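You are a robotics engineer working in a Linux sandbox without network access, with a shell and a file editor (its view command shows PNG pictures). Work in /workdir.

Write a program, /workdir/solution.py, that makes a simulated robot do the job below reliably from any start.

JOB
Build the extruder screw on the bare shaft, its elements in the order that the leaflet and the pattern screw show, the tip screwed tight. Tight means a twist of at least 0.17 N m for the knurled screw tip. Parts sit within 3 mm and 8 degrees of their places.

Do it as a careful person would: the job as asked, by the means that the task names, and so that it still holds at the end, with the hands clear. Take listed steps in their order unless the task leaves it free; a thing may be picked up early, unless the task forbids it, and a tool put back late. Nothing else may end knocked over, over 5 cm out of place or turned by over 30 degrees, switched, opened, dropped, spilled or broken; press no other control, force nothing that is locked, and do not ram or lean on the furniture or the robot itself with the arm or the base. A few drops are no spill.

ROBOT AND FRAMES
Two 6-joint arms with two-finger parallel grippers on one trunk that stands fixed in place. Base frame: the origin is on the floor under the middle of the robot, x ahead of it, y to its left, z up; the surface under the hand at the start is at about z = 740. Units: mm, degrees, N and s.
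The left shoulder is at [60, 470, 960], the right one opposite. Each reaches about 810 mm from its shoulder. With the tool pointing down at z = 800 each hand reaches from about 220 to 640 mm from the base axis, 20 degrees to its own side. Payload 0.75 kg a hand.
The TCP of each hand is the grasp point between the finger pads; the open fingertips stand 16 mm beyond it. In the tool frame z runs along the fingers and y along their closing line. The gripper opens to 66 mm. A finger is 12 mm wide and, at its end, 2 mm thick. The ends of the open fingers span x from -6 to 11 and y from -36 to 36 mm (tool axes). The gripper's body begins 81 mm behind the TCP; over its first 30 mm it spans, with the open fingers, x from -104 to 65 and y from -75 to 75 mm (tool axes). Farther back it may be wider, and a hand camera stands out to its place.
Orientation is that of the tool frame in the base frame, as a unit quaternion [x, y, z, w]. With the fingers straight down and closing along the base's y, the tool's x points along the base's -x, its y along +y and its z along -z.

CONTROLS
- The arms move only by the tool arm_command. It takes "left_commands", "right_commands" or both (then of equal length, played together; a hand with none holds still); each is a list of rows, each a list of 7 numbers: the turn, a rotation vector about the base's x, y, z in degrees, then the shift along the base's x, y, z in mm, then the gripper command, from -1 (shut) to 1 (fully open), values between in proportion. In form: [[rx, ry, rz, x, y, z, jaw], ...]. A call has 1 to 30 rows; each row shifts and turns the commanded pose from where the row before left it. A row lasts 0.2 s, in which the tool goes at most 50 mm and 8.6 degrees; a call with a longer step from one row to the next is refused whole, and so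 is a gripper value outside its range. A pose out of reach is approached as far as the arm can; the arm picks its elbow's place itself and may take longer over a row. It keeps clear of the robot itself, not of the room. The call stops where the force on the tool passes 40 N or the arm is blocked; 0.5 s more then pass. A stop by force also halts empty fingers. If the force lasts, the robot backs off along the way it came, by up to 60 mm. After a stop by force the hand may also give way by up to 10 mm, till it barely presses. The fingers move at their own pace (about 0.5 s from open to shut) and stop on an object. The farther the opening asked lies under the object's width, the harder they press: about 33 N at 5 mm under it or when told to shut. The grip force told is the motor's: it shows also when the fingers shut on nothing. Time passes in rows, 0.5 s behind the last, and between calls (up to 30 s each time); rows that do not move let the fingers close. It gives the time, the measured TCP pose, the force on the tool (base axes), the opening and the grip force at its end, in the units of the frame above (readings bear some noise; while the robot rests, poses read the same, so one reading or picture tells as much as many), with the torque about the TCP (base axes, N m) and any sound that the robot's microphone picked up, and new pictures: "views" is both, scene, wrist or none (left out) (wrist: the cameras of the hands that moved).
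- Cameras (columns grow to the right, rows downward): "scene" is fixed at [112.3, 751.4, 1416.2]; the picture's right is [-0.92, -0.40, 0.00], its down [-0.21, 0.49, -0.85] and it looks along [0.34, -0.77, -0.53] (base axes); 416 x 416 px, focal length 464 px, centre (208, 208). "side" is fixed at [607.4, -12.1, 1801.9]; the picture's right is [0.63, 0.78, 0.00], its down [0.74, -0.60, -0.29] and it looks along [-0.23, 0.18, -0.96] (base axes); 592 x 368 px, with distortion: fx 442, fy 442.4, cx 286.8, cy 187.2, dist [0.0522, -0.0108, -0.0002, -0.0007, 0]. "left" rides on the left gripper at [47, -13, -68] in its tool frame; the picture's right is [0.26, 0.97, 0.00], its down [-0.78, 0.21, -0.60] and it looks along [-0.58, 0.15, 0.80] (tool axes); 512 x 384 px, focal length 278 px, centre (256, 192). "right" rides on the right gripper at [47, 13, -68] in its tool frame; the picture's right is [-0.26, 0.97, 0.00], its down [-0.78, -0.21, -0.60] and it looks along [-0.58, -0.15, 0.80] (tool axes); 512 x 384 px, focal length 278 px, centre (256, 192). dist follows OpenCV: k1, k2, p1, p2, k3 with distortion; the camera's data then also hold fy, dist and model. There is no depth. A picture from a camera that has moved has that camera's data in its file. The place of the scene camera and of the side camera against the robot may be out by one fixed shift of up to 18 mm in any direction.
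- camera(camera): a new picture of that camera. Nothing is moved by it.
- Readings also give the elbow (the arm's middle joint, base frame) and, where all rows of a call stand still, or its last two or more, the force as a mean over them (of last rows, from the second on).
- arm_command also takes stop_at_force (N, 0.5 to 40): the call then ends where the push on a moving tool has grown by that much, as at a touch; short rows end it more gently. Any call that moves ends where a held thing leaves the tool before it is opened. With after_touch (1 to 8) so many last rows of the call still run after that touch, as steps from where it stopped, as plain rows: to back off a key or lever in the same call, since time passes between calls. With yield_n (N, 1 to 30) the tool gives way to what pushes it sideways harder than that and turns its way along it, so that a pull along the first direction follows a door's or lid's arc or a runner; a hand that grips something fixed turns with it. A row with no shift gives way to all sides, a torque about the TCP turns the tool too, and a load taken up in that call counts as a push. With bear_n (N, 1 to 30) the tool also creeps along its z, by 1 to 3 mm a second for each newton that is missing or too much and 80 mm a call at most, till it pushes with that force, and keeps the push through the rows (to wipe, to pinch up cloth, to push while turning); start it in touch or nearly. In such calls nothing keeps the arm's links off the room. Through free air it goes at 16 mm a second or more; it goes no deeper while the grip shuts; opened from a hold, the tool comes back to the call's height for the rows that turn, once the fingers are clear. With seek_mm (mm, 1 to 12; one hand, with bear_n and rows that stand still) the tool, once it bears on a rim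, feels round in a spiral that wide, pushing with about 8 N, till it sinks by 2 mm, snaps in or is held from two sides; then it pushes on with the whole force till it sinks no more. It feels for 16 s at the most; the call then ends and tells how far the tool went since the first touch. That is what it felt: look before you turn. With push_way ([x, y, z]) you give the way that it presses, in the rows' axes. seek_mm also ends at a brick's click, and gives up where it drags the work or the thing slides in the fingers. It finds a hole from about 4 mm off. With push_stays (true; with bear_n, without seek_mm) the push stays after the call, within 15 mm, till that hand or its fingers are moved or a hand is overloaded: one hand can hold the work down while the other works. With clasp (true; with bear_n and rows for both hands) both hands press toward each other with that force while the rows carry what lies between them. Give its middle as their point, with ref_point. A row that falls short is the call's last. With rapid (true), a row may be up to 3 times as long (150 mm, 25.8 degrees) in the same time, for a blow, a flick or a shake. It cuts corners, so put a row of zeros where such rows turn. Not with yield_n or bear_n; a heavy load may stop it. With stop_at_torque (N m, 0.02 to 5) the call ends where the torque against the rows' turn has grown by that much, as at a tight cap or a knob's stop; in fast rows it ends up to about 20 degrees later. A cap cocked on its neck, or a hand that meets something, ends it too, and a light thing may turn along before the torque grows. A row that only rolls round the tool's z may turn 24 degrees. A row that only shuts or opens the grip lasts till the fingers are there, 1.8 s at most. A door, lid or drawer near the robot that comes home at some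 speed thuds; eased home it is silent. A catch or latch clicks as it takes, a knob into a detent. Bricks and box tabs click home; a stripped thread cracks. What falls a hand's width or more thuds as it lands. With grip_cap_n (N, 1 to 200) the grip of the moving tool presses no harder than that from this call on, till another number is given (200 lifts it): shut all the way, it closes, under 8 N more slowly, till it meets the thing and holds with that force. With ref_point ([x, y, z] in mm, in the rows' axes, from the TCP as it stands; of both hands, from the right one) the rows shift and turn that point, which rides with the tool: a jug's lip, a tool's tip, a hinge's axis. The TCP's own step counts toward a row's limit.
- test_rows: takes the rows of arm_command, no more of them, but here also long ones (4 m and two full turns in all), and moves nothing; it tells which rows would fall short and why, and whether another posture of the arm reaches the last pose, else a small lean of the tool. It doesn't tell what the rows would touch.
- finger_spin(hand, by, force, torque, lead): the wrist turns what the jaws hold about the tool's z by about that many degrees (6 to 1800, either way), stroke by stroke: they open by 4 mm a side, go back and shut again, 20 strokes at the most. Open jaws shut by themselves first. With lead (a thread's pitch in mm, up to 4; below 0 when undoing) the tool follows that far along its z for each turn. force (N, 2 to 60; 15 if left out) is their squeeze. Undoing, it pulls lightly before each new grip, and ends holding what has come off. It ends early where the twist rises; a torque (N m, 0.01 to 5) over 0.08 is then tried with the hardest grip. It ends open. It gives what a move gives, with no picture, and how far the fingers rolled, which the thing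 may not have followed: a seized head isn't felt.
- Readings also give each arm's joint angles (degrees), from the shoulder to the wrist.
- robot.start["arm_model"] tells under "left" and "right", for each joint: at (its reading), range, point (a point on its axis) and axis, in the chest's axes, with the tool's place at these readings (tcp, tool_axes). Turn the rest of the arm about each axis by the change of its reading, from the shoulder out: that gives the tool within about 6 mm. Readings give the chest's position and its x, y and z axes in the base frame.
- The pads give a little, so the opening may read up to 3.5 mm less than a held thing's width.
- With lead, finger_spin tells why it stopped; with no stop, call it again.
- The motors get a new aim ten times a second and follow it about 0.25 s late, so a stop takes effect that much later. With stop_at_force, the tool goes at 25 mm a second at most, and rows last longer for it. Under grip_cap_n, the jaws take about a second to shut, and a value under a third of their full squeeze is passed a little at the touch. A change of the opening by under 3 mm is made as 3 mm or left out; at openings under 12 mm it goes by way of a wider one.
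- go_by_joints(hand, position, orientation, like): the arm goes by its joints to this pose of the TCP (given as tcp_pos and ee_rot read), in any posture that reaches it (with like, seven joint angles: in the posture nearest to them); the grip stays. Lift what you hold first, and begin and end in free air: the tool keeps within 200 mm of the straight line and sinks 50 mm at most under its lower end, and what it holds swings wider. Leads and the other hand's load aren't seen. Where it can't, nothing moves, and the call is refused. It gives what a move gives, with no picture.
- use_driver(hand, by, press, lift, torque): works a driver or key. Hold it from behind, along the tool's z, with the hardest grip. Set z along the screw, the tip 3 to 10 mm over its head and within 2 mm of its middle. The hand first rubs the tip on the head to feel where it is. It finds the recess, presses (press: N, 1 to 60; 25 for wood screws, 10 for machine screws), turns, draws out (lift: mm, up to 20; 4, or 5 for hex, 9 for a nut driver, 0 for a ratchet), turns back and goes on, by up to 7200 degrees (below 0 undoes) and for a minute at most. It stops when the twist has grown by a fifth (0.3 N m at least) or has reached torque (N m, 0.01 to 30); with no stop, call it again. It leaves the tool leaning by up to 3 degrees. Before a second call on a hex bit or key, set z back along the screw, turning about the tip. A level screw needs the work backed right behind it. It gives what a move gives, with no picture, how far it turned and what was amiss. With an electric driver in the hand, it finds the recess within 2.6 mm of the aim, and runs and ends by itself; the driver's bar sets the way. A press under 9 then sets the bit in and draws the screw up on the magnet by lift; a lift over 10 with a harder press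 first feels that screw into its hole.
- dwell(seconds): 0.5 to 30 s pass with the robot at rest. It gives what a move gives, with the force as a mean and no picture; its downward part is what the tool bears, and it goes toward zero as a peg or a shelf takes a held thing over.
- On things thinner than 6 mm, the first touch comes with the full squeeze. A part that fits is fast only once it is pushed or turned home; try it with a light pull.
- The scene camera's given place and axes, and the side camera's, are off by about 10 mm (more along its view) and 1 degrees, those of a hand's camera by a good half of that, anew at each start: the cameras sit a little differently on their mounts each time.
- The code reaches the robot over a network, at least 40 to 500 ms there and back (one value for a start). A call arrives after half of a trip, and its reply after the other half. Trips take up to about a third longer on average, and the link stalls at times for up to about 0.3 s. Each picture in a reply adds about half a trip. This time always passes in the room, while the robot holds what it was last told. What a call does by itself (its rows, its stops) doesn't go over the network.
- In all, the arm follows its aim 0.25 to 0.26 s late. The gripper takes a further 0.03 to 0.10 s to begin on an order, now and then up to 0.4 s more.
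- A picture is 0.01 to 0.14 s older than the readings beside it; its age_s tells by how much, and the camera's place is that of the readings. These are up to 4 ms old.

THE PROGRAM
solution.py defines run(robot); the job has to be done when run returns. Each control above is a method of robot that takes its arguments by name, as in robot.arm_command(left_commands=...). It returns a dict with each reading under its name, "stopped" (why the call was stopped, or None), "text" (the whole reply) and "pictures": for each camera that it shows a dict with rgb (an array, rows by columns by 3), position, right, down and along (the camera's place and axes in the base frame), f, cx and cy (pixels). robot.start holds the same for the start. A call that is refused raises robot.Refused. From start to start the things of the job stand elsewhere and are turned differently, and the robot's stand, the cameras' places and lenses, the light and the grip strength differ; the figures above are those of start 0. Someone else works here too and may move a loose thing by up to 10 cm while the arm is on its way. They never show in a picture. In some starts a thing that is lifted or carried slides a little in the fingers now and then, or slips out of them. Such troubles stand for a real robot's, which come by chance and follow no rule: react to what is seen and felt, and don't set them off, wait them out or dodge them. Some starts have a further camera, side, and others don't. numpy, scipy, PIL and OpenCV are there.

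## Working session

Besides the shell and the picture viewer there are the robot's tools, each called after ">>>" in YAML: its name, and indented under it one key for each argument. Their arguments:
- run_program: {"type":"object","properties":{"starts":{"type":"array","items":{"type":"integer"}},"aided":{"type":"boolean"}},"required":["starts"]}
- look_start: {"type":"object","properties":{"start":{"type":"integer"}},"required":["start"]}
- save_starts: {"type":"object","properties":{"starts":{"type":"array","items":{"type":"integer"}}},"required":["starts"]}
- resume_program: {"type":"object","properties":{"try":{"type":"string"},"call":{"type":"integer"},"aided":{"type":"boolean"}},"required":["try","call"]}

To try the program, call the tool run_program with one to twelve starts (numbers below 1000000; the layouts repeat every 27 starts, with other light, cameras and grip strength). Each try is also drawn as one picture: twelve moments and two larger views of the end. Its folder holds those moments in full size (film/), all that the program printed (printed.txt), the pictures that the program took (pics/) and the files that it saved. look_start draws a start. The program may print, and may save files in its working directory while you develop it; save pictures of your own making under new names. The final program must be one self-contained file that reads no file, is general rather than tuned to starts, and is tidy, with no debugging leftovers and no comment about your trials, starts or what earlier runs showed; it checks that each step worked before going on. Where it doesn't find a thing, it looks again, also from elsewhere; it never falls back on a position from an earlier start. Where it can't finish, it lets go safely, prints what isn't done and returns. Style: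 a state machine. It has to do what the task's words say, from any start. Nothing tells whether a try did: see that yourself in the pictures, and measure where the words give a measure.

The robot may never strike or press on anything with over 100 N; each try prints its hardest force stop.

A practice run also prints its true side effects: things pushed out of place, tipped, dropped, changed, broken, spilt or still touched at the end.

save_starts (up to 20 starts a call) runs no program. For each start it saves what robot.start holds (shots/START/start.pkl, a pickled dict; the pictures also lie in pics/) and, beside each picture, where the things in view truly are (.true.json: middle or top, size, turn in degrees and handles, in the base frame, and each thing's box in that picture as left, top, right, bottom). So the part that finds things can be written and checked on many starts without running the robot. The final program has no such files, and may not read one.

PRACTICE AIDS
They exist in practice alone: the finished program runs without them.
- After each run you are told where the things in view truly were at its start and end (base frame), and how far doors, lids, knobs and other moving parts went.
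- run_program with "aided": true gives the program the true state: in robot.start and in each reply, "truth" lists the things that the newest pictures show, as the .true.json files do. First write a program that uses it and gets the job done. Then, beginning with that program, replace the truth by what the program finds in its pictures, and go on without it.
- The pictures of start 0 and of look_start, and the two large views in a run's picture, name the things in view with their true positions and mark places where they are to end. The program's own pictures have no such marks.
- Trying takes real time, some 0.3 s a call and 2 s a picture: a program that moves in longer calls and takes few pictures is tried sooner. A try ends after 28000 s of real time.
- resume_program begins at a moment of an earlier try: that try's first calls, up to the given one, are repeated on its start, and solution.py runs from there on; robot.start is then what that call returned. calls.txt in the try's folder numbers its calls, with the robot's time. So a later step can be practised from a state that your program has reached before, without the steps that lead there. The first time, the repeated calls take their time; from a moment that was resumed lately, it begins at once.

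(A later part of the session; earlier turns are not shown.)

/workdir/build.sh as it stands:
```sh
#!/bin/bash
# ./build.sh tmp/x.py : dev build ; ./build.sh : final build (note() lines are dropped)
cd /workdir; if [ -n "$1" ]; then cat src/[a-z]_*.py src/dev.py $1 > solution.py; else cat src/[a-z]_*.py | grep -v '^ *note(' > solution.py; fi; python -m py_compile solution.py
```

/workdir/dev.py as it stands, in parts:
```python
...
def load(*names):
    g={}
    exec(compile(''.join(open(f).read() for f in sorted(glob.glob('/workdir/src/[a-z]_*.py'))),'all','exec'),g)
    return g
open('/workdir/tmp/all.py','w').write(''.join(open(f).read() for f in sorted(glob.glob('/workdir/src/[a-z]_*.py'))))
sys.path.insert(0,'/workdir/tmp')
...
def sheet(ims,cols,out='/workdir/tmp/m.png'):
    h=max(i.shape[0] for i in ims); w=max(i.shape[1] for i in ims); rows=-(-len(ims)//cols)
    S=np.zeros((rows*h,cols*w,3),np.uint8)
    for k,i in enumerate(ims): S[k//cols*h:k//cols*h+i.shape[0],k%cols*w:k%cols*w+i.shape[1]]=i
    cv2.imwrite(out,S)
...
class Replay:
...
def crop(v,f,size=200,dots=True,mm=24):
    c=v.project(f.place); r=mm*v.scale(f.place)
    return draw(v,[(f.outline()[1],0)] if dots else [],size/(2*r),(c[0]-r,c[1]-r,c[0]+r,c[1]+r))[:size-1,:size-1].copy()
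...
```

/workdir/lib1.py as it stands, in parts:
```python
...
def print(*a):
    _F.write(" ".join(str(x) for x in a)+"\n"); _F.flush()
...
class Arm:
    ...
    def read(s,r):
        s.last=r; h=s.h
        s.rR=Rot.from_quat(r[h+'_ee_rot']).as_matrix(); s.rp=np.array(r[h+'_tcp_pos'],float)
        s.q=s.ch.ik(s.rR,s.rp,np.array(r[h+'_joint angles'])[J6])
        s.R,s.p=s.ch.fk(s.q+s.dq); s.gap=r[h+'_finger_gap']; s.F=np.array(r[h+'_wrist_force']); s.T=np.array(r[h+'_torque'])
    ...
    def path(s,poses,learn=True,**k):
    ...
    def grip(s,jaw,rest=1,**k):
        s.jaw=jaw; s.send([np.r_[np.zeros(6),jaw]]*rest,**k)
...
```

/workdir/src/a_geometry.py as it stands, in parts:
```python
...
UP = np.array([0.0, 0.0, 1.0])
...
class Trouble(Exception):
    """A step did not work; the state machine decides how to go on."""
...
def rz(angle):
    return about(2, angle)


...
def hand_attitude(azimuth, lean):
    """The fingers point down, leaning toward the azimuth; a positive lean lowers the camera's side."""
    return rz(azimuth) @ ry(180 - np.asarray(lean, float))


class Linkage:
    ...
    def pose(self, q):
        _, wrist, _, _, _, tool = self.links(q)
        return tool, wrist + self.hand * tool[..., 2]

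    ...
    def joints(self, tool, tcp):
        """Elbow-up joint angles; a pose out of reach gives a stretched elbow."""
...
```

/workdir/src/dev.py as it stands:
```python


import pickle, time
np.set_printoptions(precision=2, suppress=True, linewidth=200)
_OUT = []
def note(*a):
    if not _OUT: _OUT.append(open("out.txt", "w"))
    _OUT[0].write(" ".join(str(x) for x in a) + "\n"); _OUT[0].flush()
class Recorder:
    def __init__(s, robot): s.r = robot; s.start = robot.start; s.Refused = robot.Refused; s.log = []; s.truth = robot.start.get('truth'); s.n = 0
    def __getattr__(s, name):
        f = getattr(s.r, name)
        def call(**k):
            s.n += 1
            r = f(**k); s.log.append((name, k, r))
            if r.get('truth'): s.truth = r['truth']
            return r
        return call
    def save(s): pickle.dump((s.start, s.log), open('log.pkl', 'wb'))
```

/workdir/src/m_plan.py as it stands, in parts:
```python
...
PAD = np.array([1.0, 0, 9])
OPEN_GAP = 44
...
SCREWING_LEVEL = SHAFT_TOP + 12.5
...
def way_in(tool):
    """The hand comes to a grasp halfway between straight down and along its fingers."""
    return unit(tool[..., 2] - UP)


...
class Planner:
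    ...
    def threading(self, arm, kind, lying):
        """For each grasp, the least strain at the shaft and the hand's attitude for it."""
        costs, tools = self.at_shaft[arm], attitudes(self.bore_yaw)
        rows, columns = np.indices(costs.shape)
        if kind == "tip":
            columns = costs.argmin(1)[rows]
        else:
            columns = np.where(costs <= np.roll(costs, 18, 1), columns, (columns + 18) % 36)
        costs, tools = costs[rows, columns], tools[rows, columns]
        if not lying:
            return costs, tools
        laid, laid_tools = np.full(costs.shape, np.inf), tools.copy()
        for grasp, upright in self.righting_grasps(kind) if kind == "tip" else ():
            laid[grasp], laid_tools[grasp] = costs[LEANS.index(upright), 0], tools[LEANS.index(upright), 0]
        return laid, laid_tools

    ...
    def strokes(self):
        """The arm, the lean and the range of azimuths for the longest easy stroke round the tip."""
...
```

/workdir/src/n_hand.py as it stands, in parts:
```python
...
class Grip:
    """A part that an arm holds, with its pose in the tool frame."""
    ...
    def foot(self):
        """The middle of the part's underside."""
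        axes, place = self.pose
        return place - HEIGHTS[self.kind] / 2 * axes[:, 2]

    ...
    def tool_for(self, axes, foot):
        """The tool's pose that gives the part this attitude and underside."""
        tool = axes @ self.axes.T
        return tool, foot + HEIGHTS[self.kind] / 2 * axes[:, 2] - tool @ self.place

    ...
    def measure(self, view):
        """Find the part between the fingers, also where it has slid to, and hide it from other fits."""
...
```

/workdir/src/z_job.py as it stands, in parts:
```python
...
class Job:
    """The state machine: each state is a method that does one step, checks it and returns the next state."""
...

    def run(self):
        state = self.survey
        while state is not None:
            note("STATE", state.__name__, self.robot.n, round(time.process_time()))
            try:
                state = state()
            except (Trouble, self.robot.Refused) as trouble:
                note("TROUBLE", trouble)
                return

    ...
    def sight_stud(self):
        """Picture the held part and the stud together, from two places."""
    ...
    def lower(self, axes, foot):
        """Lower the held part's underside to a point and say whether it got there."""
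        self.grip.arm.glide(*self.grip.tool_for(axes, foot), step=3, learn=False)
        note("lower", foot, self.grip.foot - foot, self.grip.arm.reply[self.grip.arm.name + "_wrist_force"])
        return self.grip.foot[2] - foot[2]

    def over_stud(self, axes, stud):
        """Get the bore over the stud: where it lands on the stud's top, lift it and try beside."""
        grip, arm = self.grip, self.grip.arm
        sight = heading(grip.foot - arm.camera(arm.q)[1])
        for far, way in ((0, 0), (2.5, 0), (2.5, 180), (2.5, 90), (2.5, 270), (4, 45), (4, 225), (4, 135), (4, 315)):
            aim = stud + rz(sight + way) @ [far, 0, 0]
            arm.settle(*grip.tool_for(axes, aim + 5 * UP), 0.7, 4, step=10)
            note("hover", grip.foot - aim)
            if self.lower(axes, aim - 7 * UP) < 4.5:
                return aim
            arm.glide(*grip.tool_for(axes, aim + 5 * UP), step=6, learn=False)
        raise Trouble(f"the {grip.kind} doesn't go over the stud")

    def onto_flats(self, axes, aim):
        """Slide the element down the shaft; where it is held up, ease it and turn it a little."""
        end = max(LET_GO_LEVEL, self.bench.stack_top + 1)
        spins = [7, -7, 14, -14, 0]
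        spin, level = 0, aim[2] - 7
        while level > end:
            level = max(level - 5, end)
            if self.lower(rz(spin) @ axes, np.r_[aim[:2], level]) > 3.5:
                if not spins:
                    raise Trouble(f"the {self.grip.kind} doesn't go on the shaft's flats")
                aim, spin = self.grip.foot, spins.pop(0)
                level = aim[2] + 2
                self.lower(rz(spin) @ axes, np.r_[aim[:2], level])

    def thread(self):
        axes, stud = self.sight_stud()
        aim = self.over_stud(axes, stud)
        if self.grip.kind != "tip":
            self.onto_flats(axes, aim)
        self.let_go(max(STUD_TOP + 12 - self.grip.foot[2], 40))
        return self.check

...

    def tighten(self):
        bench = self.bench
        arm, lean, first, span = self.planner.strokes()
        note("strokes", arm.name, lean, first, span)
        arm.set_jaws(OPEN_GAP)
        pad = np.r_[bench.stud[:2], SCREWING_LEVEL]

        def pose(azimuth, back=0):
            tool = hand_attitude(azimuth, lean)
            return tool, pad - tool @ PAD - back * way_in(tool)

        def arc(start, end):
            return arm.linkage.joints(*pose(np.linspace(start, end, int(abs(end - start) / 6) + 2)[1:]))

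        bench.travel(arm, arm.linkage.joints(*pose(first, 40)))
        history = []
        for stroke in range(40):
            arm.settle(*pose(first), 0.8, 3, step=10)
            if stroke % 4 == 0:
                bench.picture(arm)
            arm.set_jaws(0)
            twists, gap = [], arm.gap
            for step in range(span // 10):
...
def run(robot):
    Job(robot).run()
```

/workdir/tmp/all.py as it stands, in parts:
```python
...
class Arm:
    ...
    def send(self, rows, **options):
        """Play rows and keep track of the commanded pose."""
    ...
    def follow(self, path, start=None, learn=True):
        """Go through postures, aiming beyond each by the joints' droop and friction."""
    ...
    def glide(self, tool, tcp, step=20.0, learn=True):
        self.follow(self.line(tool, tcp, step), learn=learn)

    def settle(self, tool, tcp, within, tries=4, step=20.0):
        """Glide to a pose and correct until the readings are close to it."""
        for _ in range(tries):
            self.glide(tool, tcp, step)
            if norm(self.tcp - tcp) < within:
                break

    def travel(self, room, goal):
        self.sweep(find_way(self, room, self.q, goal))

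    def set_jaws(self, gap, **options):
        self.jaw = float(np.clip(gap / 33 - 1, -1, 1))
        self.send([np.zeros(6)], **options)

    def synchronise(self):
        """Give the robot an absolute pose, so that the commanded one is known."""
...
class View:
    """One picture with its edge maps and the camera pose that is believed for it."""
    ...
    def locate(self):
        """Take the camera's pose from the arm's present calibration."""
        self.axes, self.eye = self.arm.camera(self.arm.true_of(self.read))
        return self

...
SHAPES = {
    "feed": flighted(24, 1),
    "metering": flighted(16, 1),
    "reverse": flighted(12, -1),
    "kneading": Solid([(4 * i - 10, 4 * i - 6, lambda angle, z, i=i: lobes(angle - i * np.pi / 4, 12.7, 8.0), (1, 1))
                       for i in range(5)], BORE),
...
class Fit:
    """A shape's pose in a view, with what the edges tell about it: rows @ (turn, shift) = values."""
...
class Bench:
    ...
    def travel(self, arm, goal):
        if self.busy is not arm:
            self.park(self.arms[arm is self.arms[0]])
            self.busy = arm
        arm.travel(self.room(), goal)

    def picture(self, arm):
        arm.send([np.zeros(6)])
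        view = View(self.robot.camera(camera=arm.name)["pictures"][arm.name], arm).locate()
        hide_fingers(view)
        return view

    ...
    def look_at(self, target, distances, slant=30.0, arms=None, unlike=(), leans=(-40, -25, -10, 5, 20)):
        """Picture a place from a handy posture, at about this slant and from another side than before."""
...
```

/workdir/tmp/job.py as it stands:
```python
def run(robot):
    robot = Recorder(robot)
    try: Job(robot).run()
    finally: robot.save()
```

```bash
cd /workdir && cat > tmp/k.py <<'E'
from dev import *
import builtins, all as A
A.time=time
R=Replay('024_start0')
builtins.note=lambda *a: None
J=Job(R)
ims=[]
om=Grip.measure
def m(s,v):
    r=om(s,v)
    if s.kind=='tip':
        t=[t for t in R.truth if 'tip' in t['name']][0]
        ax,pl=s.pose
        print('tip est',pl,ax[:,2],'truth',t)
        v2=View(v.picture,s.arm).locate()
        f=Fit(v2,SHAPES['tip'],ax,pl)
        ims.append(crop(v2,f,420,True,30)); ims.append(crop(v2,f,420,False,30))
    return r
Grip.measure=m
ol=Job.lower
def l(s,axes,foot):
    r=ol(s,axes,foot)
    if s.grip.kind=='tip':
        t=[t for t in R.truth if 'tip' in t['name']][0]
        print('lower',s.grip.pose[1],s.grip.pose[0][:,2],t['centre'],t.get('tilt'),t.get('yaw'), s.grip.arm.tcp-s.grip.arm.command[1])
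    return r
Job.lower=l
J.run()
sheet(ims,2)
pickle.dump((J.bench.arms[0].errors,J.bench.arms[1].errors),open('tmp/e24.pkl','wb'))
E
time ./py tmp/k.py
```

```text
tip est [ 475.69 -195.88  790.96] [-0.99 -0.13  0.03] truth {'name': 'knurled screw tip', 'centre': [475.0, -198.0, 792.0], 'size': [24.0, 24.0, 29.0], 'yaw': -77.0, 'tilt': 90, 'foot_top_z': [779.0, 804.0]}
tip est [ 403.17  104.47 1005.78] [ 0. -0.  1.] truth {'name': 'knurled screw tip', 'centre': [402.0, 103.0, 1005.0], 'size': [24.0, 24.0, 29.0], 'yaw': -93.0, 'tilt': 2, 'foot_top_z': [989.0, 1020.0]}
tip est [ 378.77  105.82 1006.58] [ 0. -0.  1.] truth {'name': 'knurled screw tip', 'centre': [378.0, 104.0, 1005.0], 'size': [24.0, 24.0, 29.0], 'yaw': -93.0, 'tilt': 2, 'foot_top_z': [990.0, 1020.0]}
lower [390.91 103.29 990.37] [-0.01 -0.01  1.  ] [390.0, 102.0, 989.0] 2 -93.0 [-14.05   9.77 -15.93]
lower [390.88 106.59 991.7 ] [ 0.   -0.01  1.  ] [390.0, 105.0, 990.0] 2 -93.0 [-14.36  10.32 -14.55]
lower [392.23  99.05 991.73] [-0.01 -0.01  1.  ] [392.0, 98.0, 991.0] 2 -93.0 [-12.26   8.44 -17.15]
lower [388.2  104.07 991.57] [ 0.   -0.01  1.  ] [388.0, 103.0, 991.0] 2 -93.0 [-11.77   8.01 -12.8 ]
lower [393.04 104.   991.42] [-0.   -0.01  1.  ] [392.0, 102.0, 990.0] 4 -93.0 [-15.19  10.78 -16.12]
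lower [388.64 107.4  991.33] [-0.01 -0.02  1.  ] [388.0, 106.0, 990.0] 4 -93.0 [-10.72   8.43 -17.4 ]
lower [394.35  99.92 991.79] [ 0.   -0.02  1.  ] [394.0, 98.0, 991.0] 4 -93.0 [-13.11   9.66 -12.43]
lower [386.33 101.32 991.77] [-0.   -0.01  1.  ] [386.0, 100.0, 991.0] 4 -92.0 [-11.73   8.89 -16.2 ]
lower [394.97 105.4  991.44] [-0.01 -0.01  1.  ] [395.0, 104.0, 990.0] 5 -92.0 [-14.03   9.62 -17.97]
real	0m52.159s
user	0m51.054s
sys	0m0.694s
```

View /workdir/tmp/m.png

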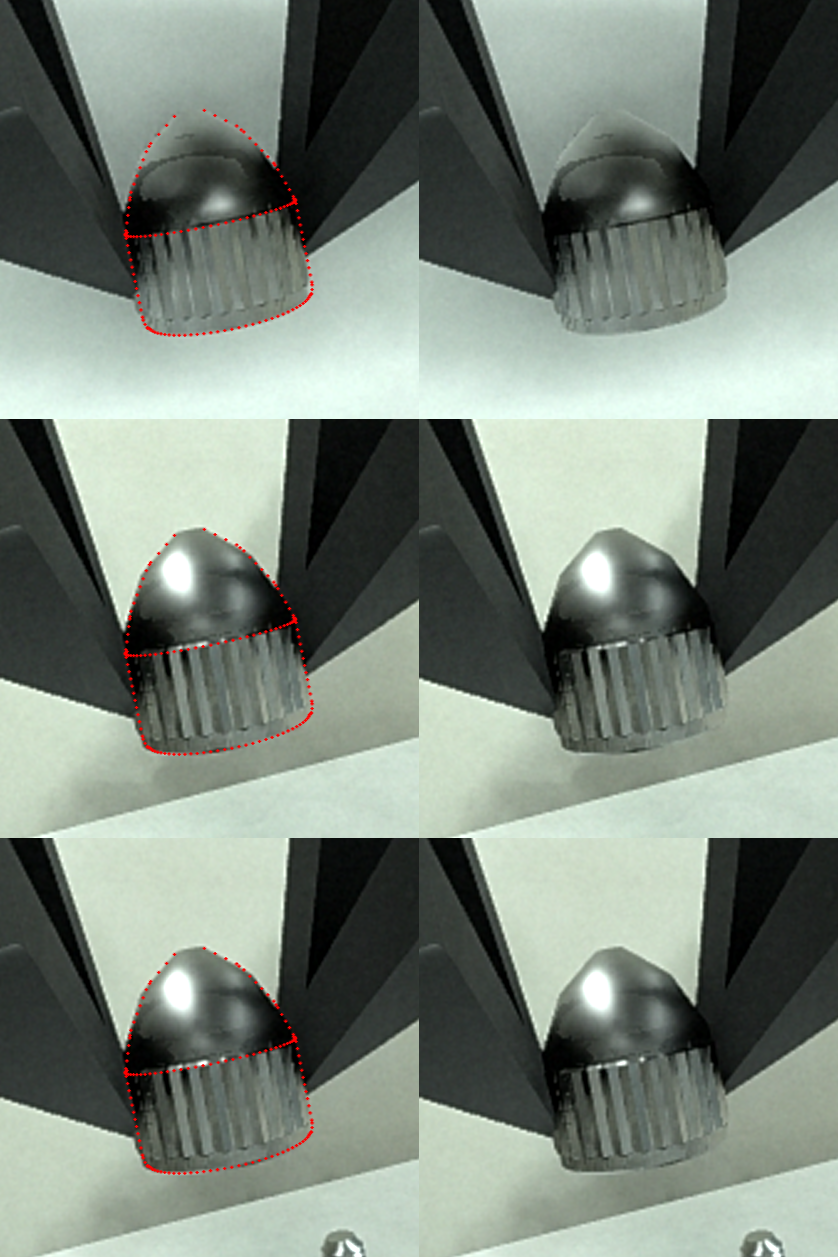

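```bash
cd /workdir && cat >> src/dev.py <<'E'
import io, zlib, os
def checkpoint(job, state, folder='.'):
    class P(pickle.Pickler):
        def persistent_id(s, o):
            if o is job.robot: return 'robot'
            if o is job.bench.maps or o is job.bench.surveys: return 'list'
    b = io.BytesIO(); P(b).dump((job, state.__name__)); os.makedirs(folder + '/states', exist_ok=True)
    open(f'{folder}/states/{job.robot.n}.z', 'wb').write(zlib.compress(b.getvalue(), 1))
    return job.robot.n
def restore(path, robot):
    class U(pickle.Unpickler):
        def persistent_load(s, p): return robot if p == 'robot' else []
        def find_class(s, m, n): return globals()[n] if n in globals() and not m.startswith(('numpy', 'builtins')) else super().find_class(m, n)
    job, name = U(io.BytesIO(zlib.decompress(open(path, 'rb').read()))).load()
    robot.n = int(os.path.basename(path)[:-2])
    return job, getattr(job, name)
def truly(robot, word):
    return [(t['centre'], t.get('tilt'), t.get('yaw')) for t in robot.truth or [] if word in t['name']]
E
python - <<'E'
import re
s=open('/workdir/src/z_job.py').read()
s=s.replace('''    def run(self):
        state = self.survey
        while state is not None:
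            note("STATE", state.__name__, self.robot.n, round(time.process_time()))''','''    def run(self, state):
        while state is not None:
            note("STATE", state.__name__, checkpoint(self, state), round(time.process_time()))''')
s=s.replace('''    Job(robot).run()''','''    job = Job(robot)
    job.run(job.survey)''')
open('/workdir/src/z_job.py','w').write(s)
s=open('/workdir/dev.py').read()
s=s.replace("write(''.join(open(f).read() for f in sorted(glob.glob('/workdir/src/[a-z]_*.py'))))","write(''.join(open(f).read() for f in sorted(glob.glob('/workdir/src/[a-z]_*.py')))+open('/workdir/src/dev.py').read().replace('def note','def note_'))")
open('/workdir/dev.py','w').write(s)
E
cat > tmp/job.py <<'E'
def run(robot):
    robot = Recorder(robot)
    try:
        job = Job(robot); job.run(job.survey)
    finally: robot.save()
E
cat > tmp/k.py <<'E'
from dev import *
import builtins, all as A
oc=A.checkpoint
A.checkpoint=lambda j,s: oc(j,s,'/workdir/runs/024_start0')
R=Replay('024_start0')
builtins.note=lambda *a: None
J=Job(R); J.run(J.survey)
E
time ./py tmp/k.py; ls -la runs/024_start0/states | tail -5; sed -n 545,560p runs/024_start0/calls.txt | cut -c1-150; tail -3 runs/024_start0/calls.txt | cut -c1-200
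```

```text
-rw-r--r-- 1 agent agent  128742 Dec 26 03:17 515.z
-rw-r--r-- 1 agent agent  129427 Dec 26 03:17 530.z
-rw-r--r-- 1 agent agent  129563 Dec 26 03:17 533.z
-rw-r--r-- 1 agent agent  130671 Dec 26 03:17 550.z
-rw-r--r-- 1 agent agent   79160 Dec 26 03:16 60.z
545 810.8 s arm_command
546 811.8 s arm_command
547 813.3 s arm_command
548 815.1 s arm_command
549 815.9 s arm_command
550 816.0 s camera
551 821.9 s arm_command
552 822.7 s arm_command
553 823.5 s arm_command
554 823.6 s camera
555 824.8 s arm_command
556 825.6 s arm_command
557 826.4 s arm_command
558 826.5 s camera
559 827.8 s arm_command
560 828.6 s arm_command
606 872.2 s arm_command
607 873.6 s arm_command
608 874.5 s arm_command
real	0m57.211s
user	0m55.813s
sys	0m0.718s
```

```bash
cd /workdir && cat > tmp/x.py <<'E'
def run(robot):
    robot = Recorder(robot)
    job, state = restore('/workdir/runs/024_start0/states/550.z', robot)
    axes, stud = job.sight_stud()
    grip, arm = job.grip, job.grip.arm
    def st(tag): note(tag, grip.foot - stud, truly(robot, 'tip'), arm.reply['right_wrist_force'], arm.gap)
    for mode, off in [('seek', (0, 0)), ('seek', (2, 0)), ('seek', (0, -3)), ('own', (0, 0)), ('own', (2, 0)), ('own', (0, -3)), ('own', (-2, 1)), ('seek', (-2, 1))]:
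        aim = stud + [*off, 0]
        arm.settle(*grip.tool_for(axes, aim + 5 * UP), 0.7, 4, step=10); st(f'{mode} {off} hover')
        if mode == 'seek':
            arm.glide(*grip.tool_for(axes, aim - 1 * UP), step=3, learn=False); st(' touch')
            try:
                arm.send([np.zeros(6)] * 3, bear_n=6, seek_mm=4, push_way=[0, 0, -1])
            except Trouble as t: note(t)
            note(arm.reply['text'][:400].replace('\n', ' | ')); st(' sought')
            arm.send([[0, 0, 0, 0, 0, 5]] * 5); st(' up')
            arm.synchronise(); st(' sync')
        else:
            arm.glide(*grip.tool_for(axes, aim - 7 * UP), step=3, learn=False); st(' touch')
            for r in (1, 2, 3):
                for a0 in (0, 180):
                    if grip.foot[2] - stud[2] < -2.8: break
                    path = [arm.linkage.joints(*grip.tool_for(axes, aim - 7 * UP + rz(a) @ [r, 0, 0])) for a in range(a0 + 30, a0 + 181, 30)]
                    arm.follow(path, start=arm.linkage.joints(*grip.tool_for(axes, aim - 7 * UP + rz(a0) @ [r, 0, 0])), learn=False); st(f' r{r} {a0}')
            f = grip.foot
            arm.glide(*grip.tool_for(axes, np.r_[f[:2], stud[2] + 8]), step=4, learn=False); st(' up')
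        grip.measure(job.bench.picture(arm))
E
./build.sh tmp/x.py
```

```text
(no output)
```

>>> resume_program:
  try: "024_start0"
  call: 550
  aided: true

```text
start 0: the program ran to its end; ended at 958 s after 93 calls; force stops 0; side effects: es tip is still touched; picture: runs/025_start0/film.png
truly, at the start (base frame, mm): feed element middle [485.0, 143.0, 752.0], turned -129.0 degrees; feed element middle [300.0, 29.0, 752.0], turned 28.0 degrees; metering element middle [443.0, 315.0, 748.0], turned -72.0 degrees; kneading block middle [337.0, 249.0, 750.0], turned 27.0 degrees; kneading block middle [227.0, 26.0, 750.0], turned 66.0 degrees; reverse element middle [366.0, -90.0, 746.0], turned 53.0 degrees; feed element middle [403.0, -23.0, 752.0], turned -144.0 degrees; metering element middle [404.0, 208.0, 748.0], turned -106.0 degrees; toothed mixer middle [258.0, 171.0, 747.0], turned 8.0 degrees; metering element middle [476.0, 37.0, 748.0], turned 91.0 degrees; metering element middle [533.0, 159.0, 748.0], turned -173.0 degrees; knurled screw tip middle [474.0, -197.0, 752.0], turned -162.0 degrees
truly, at the end (base frame, mm): feed element middle [390.0, 100.0, 776.0], turned -90.0 degrees; feed element middle [390.0, 100.0, 800.0], turned -90.0 degrees; metering element middle [390.0, 100.0, 820.0], turned 89.0 degrees; kneading block middle [390.0, 100.0, 838.0], turned -92.0 degrees; kneading block middle [390.0, 100.0, 858.0], turned 90.0 degrees; reverse element middle [390.0, 100.0, 873.0], turned 90.0 degrees; feed element middle [390.0, 100.0, 891.0], turned -87.0 degrees; metering element middle [390.0, 100.0, 911.0], turned -90.0 degrees; toothed mixer middle [390.0, 100.0, 926.0], turned 89.0 degrees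; metering element middle [390.0, 100.0, 957.0], turned 90.0 degrees; metering element middle [390.0, 100.0, 941.0], turned 89.0 degrees; knurled screw tip middle [391.0, 101.0, 1000.0], turned -92.0 degrees; leaflet middle [716.0, 162.0, 873.0], turned -89.0 degrees
```

```bash
cd /workdir && cat runs/025_start0/out.txt
```

```text
grip tip 0.49 0.54 0.62 [ 0.29  0.13 -0.07] [ 0.18 -0.01 -0.02] [ 0.51  0.21 -8.12] [-0.14 18.06  0.8 ]
stud True
grip tip 0.49 0.54 0.63 [0.15 0.12 0.03] [ 0.36  0.84 -0.27] [-0.38  0.13 -0.01] [ 0.42  3.45 -1.76]
stud True
shaft [390.36 102.48 750.  ] [ 0.14 -0.21  0.19]
seek (0, 0) hover [ 0.58 -0.63  2.87] [([391.0, 100.0, 992.0], 2, -93.0)] [7.6, 7.8, -1.3] 22.6
 touch [-1.08  0.85  1.7 ] [([389.0, 102.0, 991.0], 2, -92.0)] [1.2, 1.4, 3.6] 22.6
right arm: stopped in row 3 (right hand): it sank and bears again, or is held from two sides; the commanded pose is now the measured one
clock: 839.1 | left_tcp_pos: [299.5, 507.1, 1115.5] | left_ee_rot: [-0.106, 0.992, -0.033, 0.061] | left_wrist_force: [0.8, 0.2, 0.7] | left_mean force: [1.05, -0.03, 0.23] | left_torque: [0.02, -0.02, 0.04] | left_finger_gap: 43.7 | left_grip_force: 0.0 | left_joint angles: [-12.7, -25.5, 0.0, 104.5, 4.6, 94.4, 0.1] | left_elbow: [-13.1, 453.0, 1256.0] | right_tcp_pos: [402.4, 84.3, 1004.7] | right_ee_rot: [-0.614, 0.
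 sought [-0.11 -0.05 -3.57] [([390.0, 100.0, 986.0], 0, -92.0)] [1.7, 2.9, -2.0] 22.6
 up [ 0.81 -0.2   8.37] [([391.0, 100.0, 998.0], 1, -93.0)] [-1.3, -2.3, -4.9] 22.6
 sync [0.06 0.55 9.73] [([390.0, 101.0, 999.0], 1, -93.0)] [-3.4, -3.7, -1.5] 22.6
grip tip 0.52 0.52 0.61 [-0.48  0.27  0.37] [-0.01  0.05  0.  ] [-0.67  0.28  0.4 ] [-0.02  0.15  0.01]
seek (2, 0) hover [1.38 0.99 2.95] [([391.0, 102.0, 993.0], 2, -92.0)] [11.4, 12.4, 0.4] 22.6
 touch [2.09 0.6  0.3 ] [([392.0, 101.0, 990.0], 2, -92.0)] [0.3, -0.4, 5.1] 22.6
right arm: stopped in row 3 (right hand): it sank and bears again, or is held from two sides; the commanded pose is now the measured one
clock: 855.6 | left_tcp_pos: [299.4, 507.2, 1115.8] | left_ee_rot: [-0.106, 0.992, -0.033, 0.061] | left_wrist_force: [0.8, 0.2, -0.5] | left_mean force: [0.64, 0.0, 0.14] | left_torque: [0.0, 0.01, 0.07] | left_finger_gap: 43.7 | left_grip_force: 0.1 | left_joint angles: [-12.7, -25.5, 0.0, 104.5, 4.7, 94.4, 0.1] | left_elbow: [-14.1, 453.0, 1256.0] | right_tcp_pos: [402.3, 84.3, 1004.9] | right_ee_rot: [0.62, -0.608,
 sought [-0.15 -0.74 -3.29] [([390.0, 100.0, 986.0], 0, -91.0)] [1.7, 1.9, -0.4] 22.6
 up [ 0.73 -0.67  7.37] [([391.0, 100.0, 997.0], 1, -91.0)] [-2.7, -1.2, -4.6] 22.6
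 sync [ 0.85 -0.78  7.44] [([391.0, 100.0, 997.0], 1, -91.0)] [3.7, 4.0, -1.4] 22.6
grip tip 0.56 0.56 0.61 [-0.06  0.27  0.21] [ 0.06 -0.25  0.01] [-0.09  0.27  0.23] [ 0.07 -0.34  0.03]
seek (0, -3) hover [ 0.66 -3.67  6.91] [([391.0, 97.0, 996.0], 2, -92.0)] [-7.7, -9.3, -2.0] 22.6
 touch [ 1.53 -2.83  1.34] [([391.0, 98.0, 991.0], 2, -92.0)] [1.1, 0.9, 1.8] 22.6
clock: 882.0 | left_tcp_pos: [299.2, 507.3, 1115.9] | left_ee_rot: [-0.106, 0.992, -0.033, 0.061] | left_wrist_force: [-0.1, -0.8, -0.3] | left_mean force: [0.42, -0.01, 0.08] | left_torque: [-0.01, 0.01, 0.01] | left_finger_gap: 43.7 | left_grip_force: 0.1 | left_joint angles: [-12.7, -25.6, 0.0, 104.5, 4.7, 94.4, 0.1] | left_elbow: [-14.1, 453.0, 1256.0] | right_tcp_pos: [402.0, 85.1, 1002.1] | right_ee_rot: [-0.591,
 sought [-0.02  0.47 -4.17] [([390.0, 100.0, 986.0], 0, -95.0)] [-2.5, 3.0, 3.9] 22.6
 up [-0.03 -0.63 -3.95] [([390.0, 100.0, 986.0], 0, -95.0)] [0.7, 9.2, -9.6] 22.6
 sync [ 0.07 -0.32 -4.05] [([390.0, 100.0, 986.0], 0, -95.0)] [-2.8, 1.1, -6.0] 22.6
grip tip 0.52 0.53 0.62 [-0.86  0.22  0.77] [ 0.04 -1.42  0.06] [-1.05  0.25  0.85] [ 0.05 -1.98  0.15]
own (0, 0) hover [-0.88  0.06  4.65] [([389.0, 101.0, 994.0], 0, -91.0)] [0.6, 1.1, -6.1] 22.6
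 touch [-0.05  0.46 -0.27] [([390.0, 101.0, 989.0], 1, -90.0)] [1.1, 0.2, 4.2] 22.6
 r1 0 [1.01 0.97 0.48] [([391.0, 101.0, 990.0], 1, -90.0)] [10.2, 11.4, 1.6] 22.6
 r1 180 [ 0.45 -0.21 -1.89] [([390.0, 100.0, 988.0], 1, -90.0)] [-10.7, -12.8, -1.3] 22.6
 r2 0 [ 0.15 -0.58 -3.44] [([390.0, 100.0, 986.0], 0, -90.0)] [12.7, 13.2, 0.1] 22.6
 up [-0.7 -0.6  7. ] [([389.0, 100.0, 997.0], 1, -90.0)] [0.7, 1.1, -6.7] 22.6
grip tip 0.51 0.51 0.62 [-0.08  0.26 -0.  ] [ 0.06 -0.38  0.03] [-0.48  0.27 -0.01] [-0.01  1.67  0.03]
own (2, 0) hover [1.79 0.53 5.08] [([392.0, 101.0, 995.0], 0, -91.0)] [0.9, 0.9, 3.0] 22.6
 touch [1.49 1.53 0.16] [([391.0, 102.0, 990.0], 1, -91.0)] [2.4, 0.2, 10.3] 22.6
 r1 0 [ 1.24  1.29 -0.02] [([391.0, 102.0, 990.0], 2, -91.0)] [9.8, 9.6, 3.0] 22.6
 r1 180 [ 0.78  0.72 -0.59] [([391.0, 101.0, 989.0], 2, -91.0)] [-8.6, -10.0, 3.0] 22.6
 r2 0 [ 0.97  0.96 -0.44] [([391.0, 102.0, 989.0], 3, -91.0)] [9.1, 10.6, 3.8] 22.6
 r2 180 [ 0.21 -0.05 -3.5 ] [([390.0, 100.0, 986.0], 0, -90.0)] [-14.3, -19.6, 1.0] 22.6
 up [-0.43  0.07  2.22] [([389.0, 101.0, 992.0], 0, -90.0)] [0.4, 1.6, -5.6] 22.6
grip tip 0.55 0.55 0.61 [-0.54  0.29 -0.01] [-0.12  0.13  0.01] [-0.68  0.29  0.01] [-0.11  0.17  0.03]
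own (0, -3) hover [ 0.21 -2.16  4.77] [([390.0, 99.0, 994.0], 2, -91.0)] [13.0, 14.4, -0.5] 22.6
 touch [-0.55 -2.35 -0.25] [([389.0, 98.0, 989.0], 2, -90.0)] [4.0, 4.8, 3.8] 22.6
 r1 0 [-0.6  -2.04 -0.51] [([389.0, 99.0, 989.0], 2, -90.0)] [10.6, 12.6, -0.5] 22.6
 r1 180 [-0.85 -2.61  0.17] [([389.0, 98.0, 990.0], 2, -90.0)] [-4.5, -3.2, 0.4] 22.6
 r2 0 [-0.88 -2.68  0.1 ] [([389.0, 98.0, 989.0], 2, -91.0)] [11.8, 14.6, 0.7] 22.6
 r2 180 [ 0.23 -3.11  0.17] [([390.0, 98.0, 990.0], 2, -90.0)] [-9.6, -10.3, -0.8] 22.6
 r3 0 [-0.18 -1.51 -3.  ] [([390.0, 100.0, 986.0], 0, -91.0)] [17.3, 23.3, -1.9] 22.6
 up [-0.56 -2.77  7.39] [([389.0, 99.0, 996.0], 1, -91.0)] [1.0, 1.9, -6.7] 22.6
grip tip 0.48 0.49 0.62 [ 0.47  0.28 -0.4 ] [-0.    0.19  0.01] [ 0.75  0.29 -0.36] [ 0.06 -2.85  0.24]
own (-2, 1) hover [-1.65  0.17  3.63] [([388.0, 101.0, 993.0], 1, -91.0)] [-7.8, -8.6, -2.1] 22.6
 touch [ 0.39  0.11 -0.19] [([390.0, 101.0, 989.0], 1, -91.0)] [-0.4, -2.2, 6.9] 22.6
 r1 0 [ 0.47 -0.03 -0.03] [([390.0, 101.0, 989.0], 1, -91.0)] [9.4, 9.5, 2.9] 22.6
 r1 180 [ 0.1  -0.82 -3.27] [([390.0, 100.0, 986.0], 0, -91.0)] [-7.3, -11.4, 2.0] 22.6
 up [-0.79 -0.61  6.87] [([389.0, 101.0, 996.0], 0, -91.0)] [-1.2, -0.6, -6.1] 22.6
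grip tip 0.49 0.51 0.61 [ 0.36  0.26 -0.06] [ 0.   -0.42  0.01] [ 0.25  0.26 -0.03] [ 0.03 -2.07  0.1 ]
seek (-2, 1) hover [-2.79  1.71  5.55] [([387.0, 103.0, 995.0], 0, -91.0)] [11.5, 13.0, -1.6] 22.6
 touch [-2.38  1.23  2.33] [([388.0, 102.0, 992.0], 1, -90.0)] [2.1, 2.0, 3.5] 22.6
right arm: stopped in row 3 (right hand): it sank and bears again, or is held from two sides; the commanded pose is now the measured one
clock: 954.9 | left_tcp_pos: [299.1, 507.3, 1116.1] | left_ee_rot: [-0.106, 0.992, -0.033, 0.062] | left_wrist_force: [0.1, -0.9, 0.5] | left_mean force: [0.07, -0.04, 0.06] | left_torque: [0.02, 0.02, 0.02] | left_finger_gap: 43.7 | left_grip_force: 0.1 | left_joint angles: [-12.7, -25.6, 0.0, 104.5, 4.7, 94.4, 0.0] | left_elbow: [-14.1, 453.0, 1256.0] | right_tcp_pos: [401.6, 84.6, 1003.6] | right_ee_rot: [-0.616, 0.
 sought [-0.24 -0.92 -3.46] [([390.0, 100.0, 986.0], 0, -92.0)] [1.0, 3.7, -0.1] 22.6
 up [ 1.04 -0.72  9.71] [([391.0, 100.0, 1000.0], 1, -92.0)] [-2.5, -3.2, -4.4] 22.6
 sync [ 1.06 -0.37 10.29] [([391.0, 101.0, 1000.0], 1, -92.0)] [4.8, 5.0, -1.3] 22.6
grip tip 0.52 0.52 0.61 [0.44 0.25 0.18] [ 0.01  0.83 -0.01] [0.65 0.23 0.19] [ 0.01  0.57 -0.01]
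```

```bash
cd /workdir
cat > src/o_turn.py <<'E'


# ---------------------------------------------------------------- turning the tip

class Turner:
    """Turns the tip in strokes of a leaning hand and feels the twist beyond the joints' own friction."""

    STEP = 10

    def __init__(self, bench, arm, lean, first, span):
        self.bench, self.arm, self.lean = bench, arm, lean
        self.azimuths = first - np.arange(0, span + 1, self.STEP)
        self.pad = np.r_[bench.stud[:2], SCREWING_LEVEL]
        self.friction = None

    def pose(self, azimuth, back=0):
        tool = hand_attitude(azimuth, self.lean)
        return tool, self.pad - tool @ PAD - back * way_in(tool)

    def swing(self, start, end):
        path = self.arm.linkage.joints(*self.pose(np.linspace(start, end, int(abs(end - start) / 6) + 2)))
        self.arm.follow(path[1:], path[0], learn=False)

    def twist(self):
        """The torque about the shaft, anticlockwise."""
        reply, name = self.arm.reply, self.arm.name
        lever = (self.arm.tcp - self.pad) / 1000
        return reply[name + "_torque"][2] + np.cross(lever, reply[name + "_wrist_force"])[2]

    def approach(self):
        """Bring the open fingers round the tip, and make a stroke with them to learn the friction."""
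        arm = self.arm
        arm.set_jaws(OPEN_GAP)
        self.bench.travel(arm, arm.linkage.joints(*self.pose(self.azimuths[0], 40)))
        arm.settle(*self.pose(self.azimuths[0]), 1.0, 3, step=10)
        self.friction = []
        for start, end in zip(self.azimuths, self.azimuths[1:]):
            self.swing(start, end)
            self.friction.append(self.twist())
            note("idle", end, arm.tcp - self.pose(end)[1], round(self.twist(), 2), arm.twist)
        self.swing(self.azimuths[-1], self.azimuths[0])

    def stroke(self):
        """Grip, turn clockwise until the stroke ends or the tip won't go on, let go; gives the greatest twist."""
        arm, twists = self.arm, []
        arm.settle(*self.pose(self.azimuths[0]), 1.0, 3, step=10)
        note("begin", arm.tcp - self.pose(self.azimuths[0])[1])
        arm.set_jaws(0)
        if not 20 < arm.gap < 26:
            raise Trouble("the tip is not between the fingers")
        for start, end, friction in zip(self.azimuths, self.azimuths[1:], self.friction):
            self.swing(start, end)
            twists.append(self.twist() - friction)
            if twists[-1] > 0.3 or sum(twist > 0.12 for twist in twists) > 4:
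                break
        note("stroke", arm.gap, np.array(twists), arm.tcp - self.pose(end)[1], truly(self.bench.robot, "tip"))
        arm.set_jaws(OPEN_GAP)
        self.swing(end, self.azimuths[0])
        return max(twists)

    def leave(self):
        self.arm.glide(*self.pose(self.azimuths[0], 40))
E
python - <<'E'
s=open('/workdir/src/z_job.py').read()
a=s.index('    def over_stud(self'); b=s.index('    def onto_flats')
s=s[:a]+'''    def over_stud(self, axes, stud):
        """Get the bore over the stud: where it lands on the stud's top, rub it round in a widening spiral."""
        grip, arm = self.grip, self.grip.arm
        arm.settle(*grip.tool_for(axes, stud + 5 * UP), 0.7, 4, step=10)
        note("hover", grip.foot - stud)
        self.lower(axes, stud - 7 * UP)
        sunk = max(stud[2] - 1.8, grip.foot[2] - 2.2)
        for start in range(0, 1800, 180):
            if grip.foot[2] < sunk:
                return True
            angles = start + np.arange(0, 181, 30)
            feet = stud - 7 * UP + rz(angles)[..., 0] * (0.8 + angles[:, None] / 450)
            path = arm.linkage.joints(*grip.tool_for(axes, feet))
            arm.follow(path[1:], path[0], learn=False)
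            note("spiral", start, grip.foot - stud, arm.reply[arm.name + "_wrist_force"])
        return grip.foot[2] < sunk

    def start_thread(self, axes):
        """Turn the tip into its thread and try it with a light pull."""
        grip, foot, axes = self.grip, self.grip.foot, rz(-12) @ axes
        self.lower(axes, foot - 3 * UP)
        foot = grip.foot
        self.lower(axes, foot + 8 * UP)
        if grip.foot[2] > foot[2] + 3:
            raise Trouble("the tip's thread doesn't take")

'''+s[b:]
s=s.replace('''        aim = self.over_stud(axes, stud)
        if self.grip.kind != "tip":
            self.onto_flats(axes, aim)
''','''        sunk = self.over_stud(axes, stud)
        if self.grip.kind == "tip":
            self.start_thread(axes)
        elif sunk:
            self.onto_flats(axes, np.r_[self.grip.foot[:2], stud[2]])
        else:
            raise Trouble(f"the {self.grip.kind} doesn't go over the stud")
''')
a=s.index('    def tighten(self'); b=s.index('def run(robot)')
s=s[:a]+'''    def tighten(self):
        turner = Turner(self.bench, *self.planner.strokes())
        note("strokes", turner.arm.name, turner.lean, turner.azimuths)
        turner.approach()
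        tight = 0
        for _ in range(60):
            tight += turner.stroke() > 0.15
            if tight == 4:
                break
        turner.leave()
        for _ in range(2):
            self.bench.look_at(self.bench.stud, (150, 200), 70, leans=(20, 35, 50, 60))


'''+s[b:]
open('/workdir/src/z_job.py','w').write(s)
s=open('/workdir/src/m_plan.py').read()
s=s.replace('''        if kind == "tip":
            columns = costs.argmin(1)[rows]''','''        if kind == "tip":
            costs = np.maximum(costs, np.roll(costs, 1, 1))
            columns = costs.argmin(1)[rows]''')
open('/workdir/src/m_plan.py','w').write(s)
E
cat > tmp/r.sh <<'E'
#!/bin/bash
# tmp/r.sh RUN N : build a job that resumes from a checkpoint
cat > /workdir/tmp/x.py <<EE
def run(robot):
    robot = Recorder(robot)
    job, state = restore('/workdir/runs/$1/states/$2.z', robot)
    try: job.run(state)
    finally: robot.save()
EE
/workdir/build.sh tmp/x.py
E
chmod +x tmp/r.sh; tmp/r.sh 024_start0 550
```

```text
(no output)
```

>>> resume_program:
  try: "024_start0"
  call: 550
  aided: true

```text
start 0: the program crashed; ended at 816 s after 0 calls; force stops 0; side effects: es tip is still touched; picture: runs/026_start0/film.png
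truly, at the start (base frame, mm): feed element middle [485.0, 143.0, 752.0], turned -129.0 degrees; feed element middle [300.0, 29.0, 752.0], turned 28.0 degrees; metering element middle [443.0, 315.0, 748.0], turned -72.0 degrees; kneading block middle [337.0, 249.0, 750.0], turned 27.0 degrees; kneading block middle [227.0, 26.0, 750.0], turned 66.0 degrees; reverse element middle [366.0, -90.0, 746.0], turned 53.0 degrees; feed element middle [403.0, -23.0, 752.0], turned -144.0 degrees; metering element middle [404.0, 208.0, 748.0], turned -106.0 degrees; toothed mixer middle [258.0, 171.0, 747.0], turned 8.0 degrees; metering element middle [476.0, 37.0, 748.0], turned 91.0 degrees; metering element middle [533.0, 159.0, 748.0], turned -173.0 degrees; knurled screw tip middle [474.0, -197.0, 752.0], turned -162.0 degrees
truly, at the end (base frame, mm): feed element middle [390.0, 100.0, 776.0], turned -90.0 degrees; feed element middle [390.0, 100.0, 800.0], turned -90.0 degrees; metering element middle [390.0, 100.0, 820.0], turned 89.0 degrees; kneading block middle [390.0, 100.0, 838.0], turned -92.0 degrees; kneading block middle [390.0, 100.0, 858.0], turned 90.0 degrees; reverse element middle [390.0, 100.0, 873.0], turned 90.0 degrees; feed element middle [390.0, 100.0, 891.0], turned -87.0 degrees; metering element middle [390.0, 100.0, 911.0], turned -90.0 degrees; toothed mixer middle [390.0, 100.0, 926.0], turned 89.0 degrees; metering element middle [390.0, 100.0, 957.0], turned 90.0 degrees; metering element middle [390.0, 100.0, 941.0], turned 89.0 degrees; knurled screw tip middle [475.0, -198.0, 792.0], turned -77.0 degrees; pellet jar middle [790.0, -340.0, 820.0], turned -105.0 degrees; leaflet middle [716.0, 162.0, 873.0], turned -89.0 degrees
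Traceback (most recent call last):
  File "solution.py", line 1962, in run
    try: job.run(state)
         ~~~~~~~^^^^^^^
  File "solution.py", line 1699, in run
    note("STATE", state.__name__, checkpoint(self, state), round(time.process_time()))
                                  ~~~~~~~~~~^^^^^^^^^^^^^
  File "solution.py", line 1947, in checkpoint
    b = io.BytesIO(); P(b).dump((job, state.__name__)); os.makedirs(folder + '/states', exist_ok=True)
                      ~~~~~~~~~^^^^^^^^^^^^^^^^^^^^^^^
_pickle.PicklingError: Can't pickle <class '<run_path>.Job'>: import of module '<run_path>' failed
```

```bash
cd /workdir && cat runs/026_start0/out.txt
```

```text
cat: runs/026_start0/out.txt: No such file or directory
```

```bash
cd /workdir && python - <<'E'
s=open('/workdir/src/dev.py').read()
s=s.replace("""            if o is job.robot: return 'robot'
""","""            if o is job.robot: return 'robot'
            if isinstance(o, type) and o.__module__ == __name__: return 'class ' + o.__name__
""")
s=s.replace("return robot if p == 'robot' else []","return robot if p == 'robot' else [] if p == 'list' else globals()[p[6:]]")
open('/workdir/src/dev.py','w').write(s)
E
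tmp/r.sh 024_start0 550
```

```text
(no output)
```

>>> resume_program:
  try: "024_start0"
  call: 550
  aided: true

```text
start 0: the program ran to its end; ended at 1285 s after 394 calls; force stops 0; side effects: none; picture: runs/027_start0/film.png
truly, at the start (base frame, mm): feed element middle [485.0, 143.0, 752.0], turned -129.0 degrees; feed element middle [300.0, 29.0, 752.0], turned 28.0 degrees; metering element middle [443.0, 315.0, 748.0], turned -72.0 degrees; kneading block middle [337.0, 249.0, 750.0], turned 27.0 degrees; kneading block middle [227.0, 26.0, 750.0], turned 66.0 degrees; reverse element middle [366.0, -90.0, 746.0], turned 53.0 degrees; feed element middle [403.0, -23.0, 752.0], turned -144.0 degrees; metering element middle [404.0, 208.0, 748.0], turned -106.0 degrees; toothed mixer middle [258.0, 171.0, 747.0], turned 8.0 degrees; metering element middle [476.0, 37.0, 748.0], turned 91.0 degrees; metering element middle [533.0, 159.0, 748.0], turned -173.0 degrees; knurled screw tip middle [474.0, -197.0, 752.0], turned -162.0 degrees
truly, at the end (base frame, mm): feed element middle [390.0, 100.0, 776.0], turned -90.0 degrees; feed element middle [390.0, 100.0, 800.0], turned -90.0 degrees; metering element middle [390.0, 100.0, 820.0], turned 89.0 degrees; kneading block middle [390.0, 100.0, 838.0], turned -91.0 degrees; kneading block middle [390.0, 100.0, 858.0], turned 90.0 degrees; reverse element middle [390.0, 100.0, 874.0], turned 90.0 degrees; feed element middle [390.0, 100.0, 892.0], turned -86.0 degrees; metering element middle [390.0, 100.0, 912.0], turned -89.0 degrees; toothed mixer middle [390.0, 100.0, 927.0], turned 87.0 degrees; metering element middle [390.0, 100.0, 958.0], turned 81.0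 degrees; metering element middle [390.0, 100.0, 942.0], turned 87.0 degrees; knurled screw tip middle [390.0, 100.0, 980.0], turned -124.0 degrees; leaflet middle [716.0, 162.0, 873.0], turned -89.0 degrees
```

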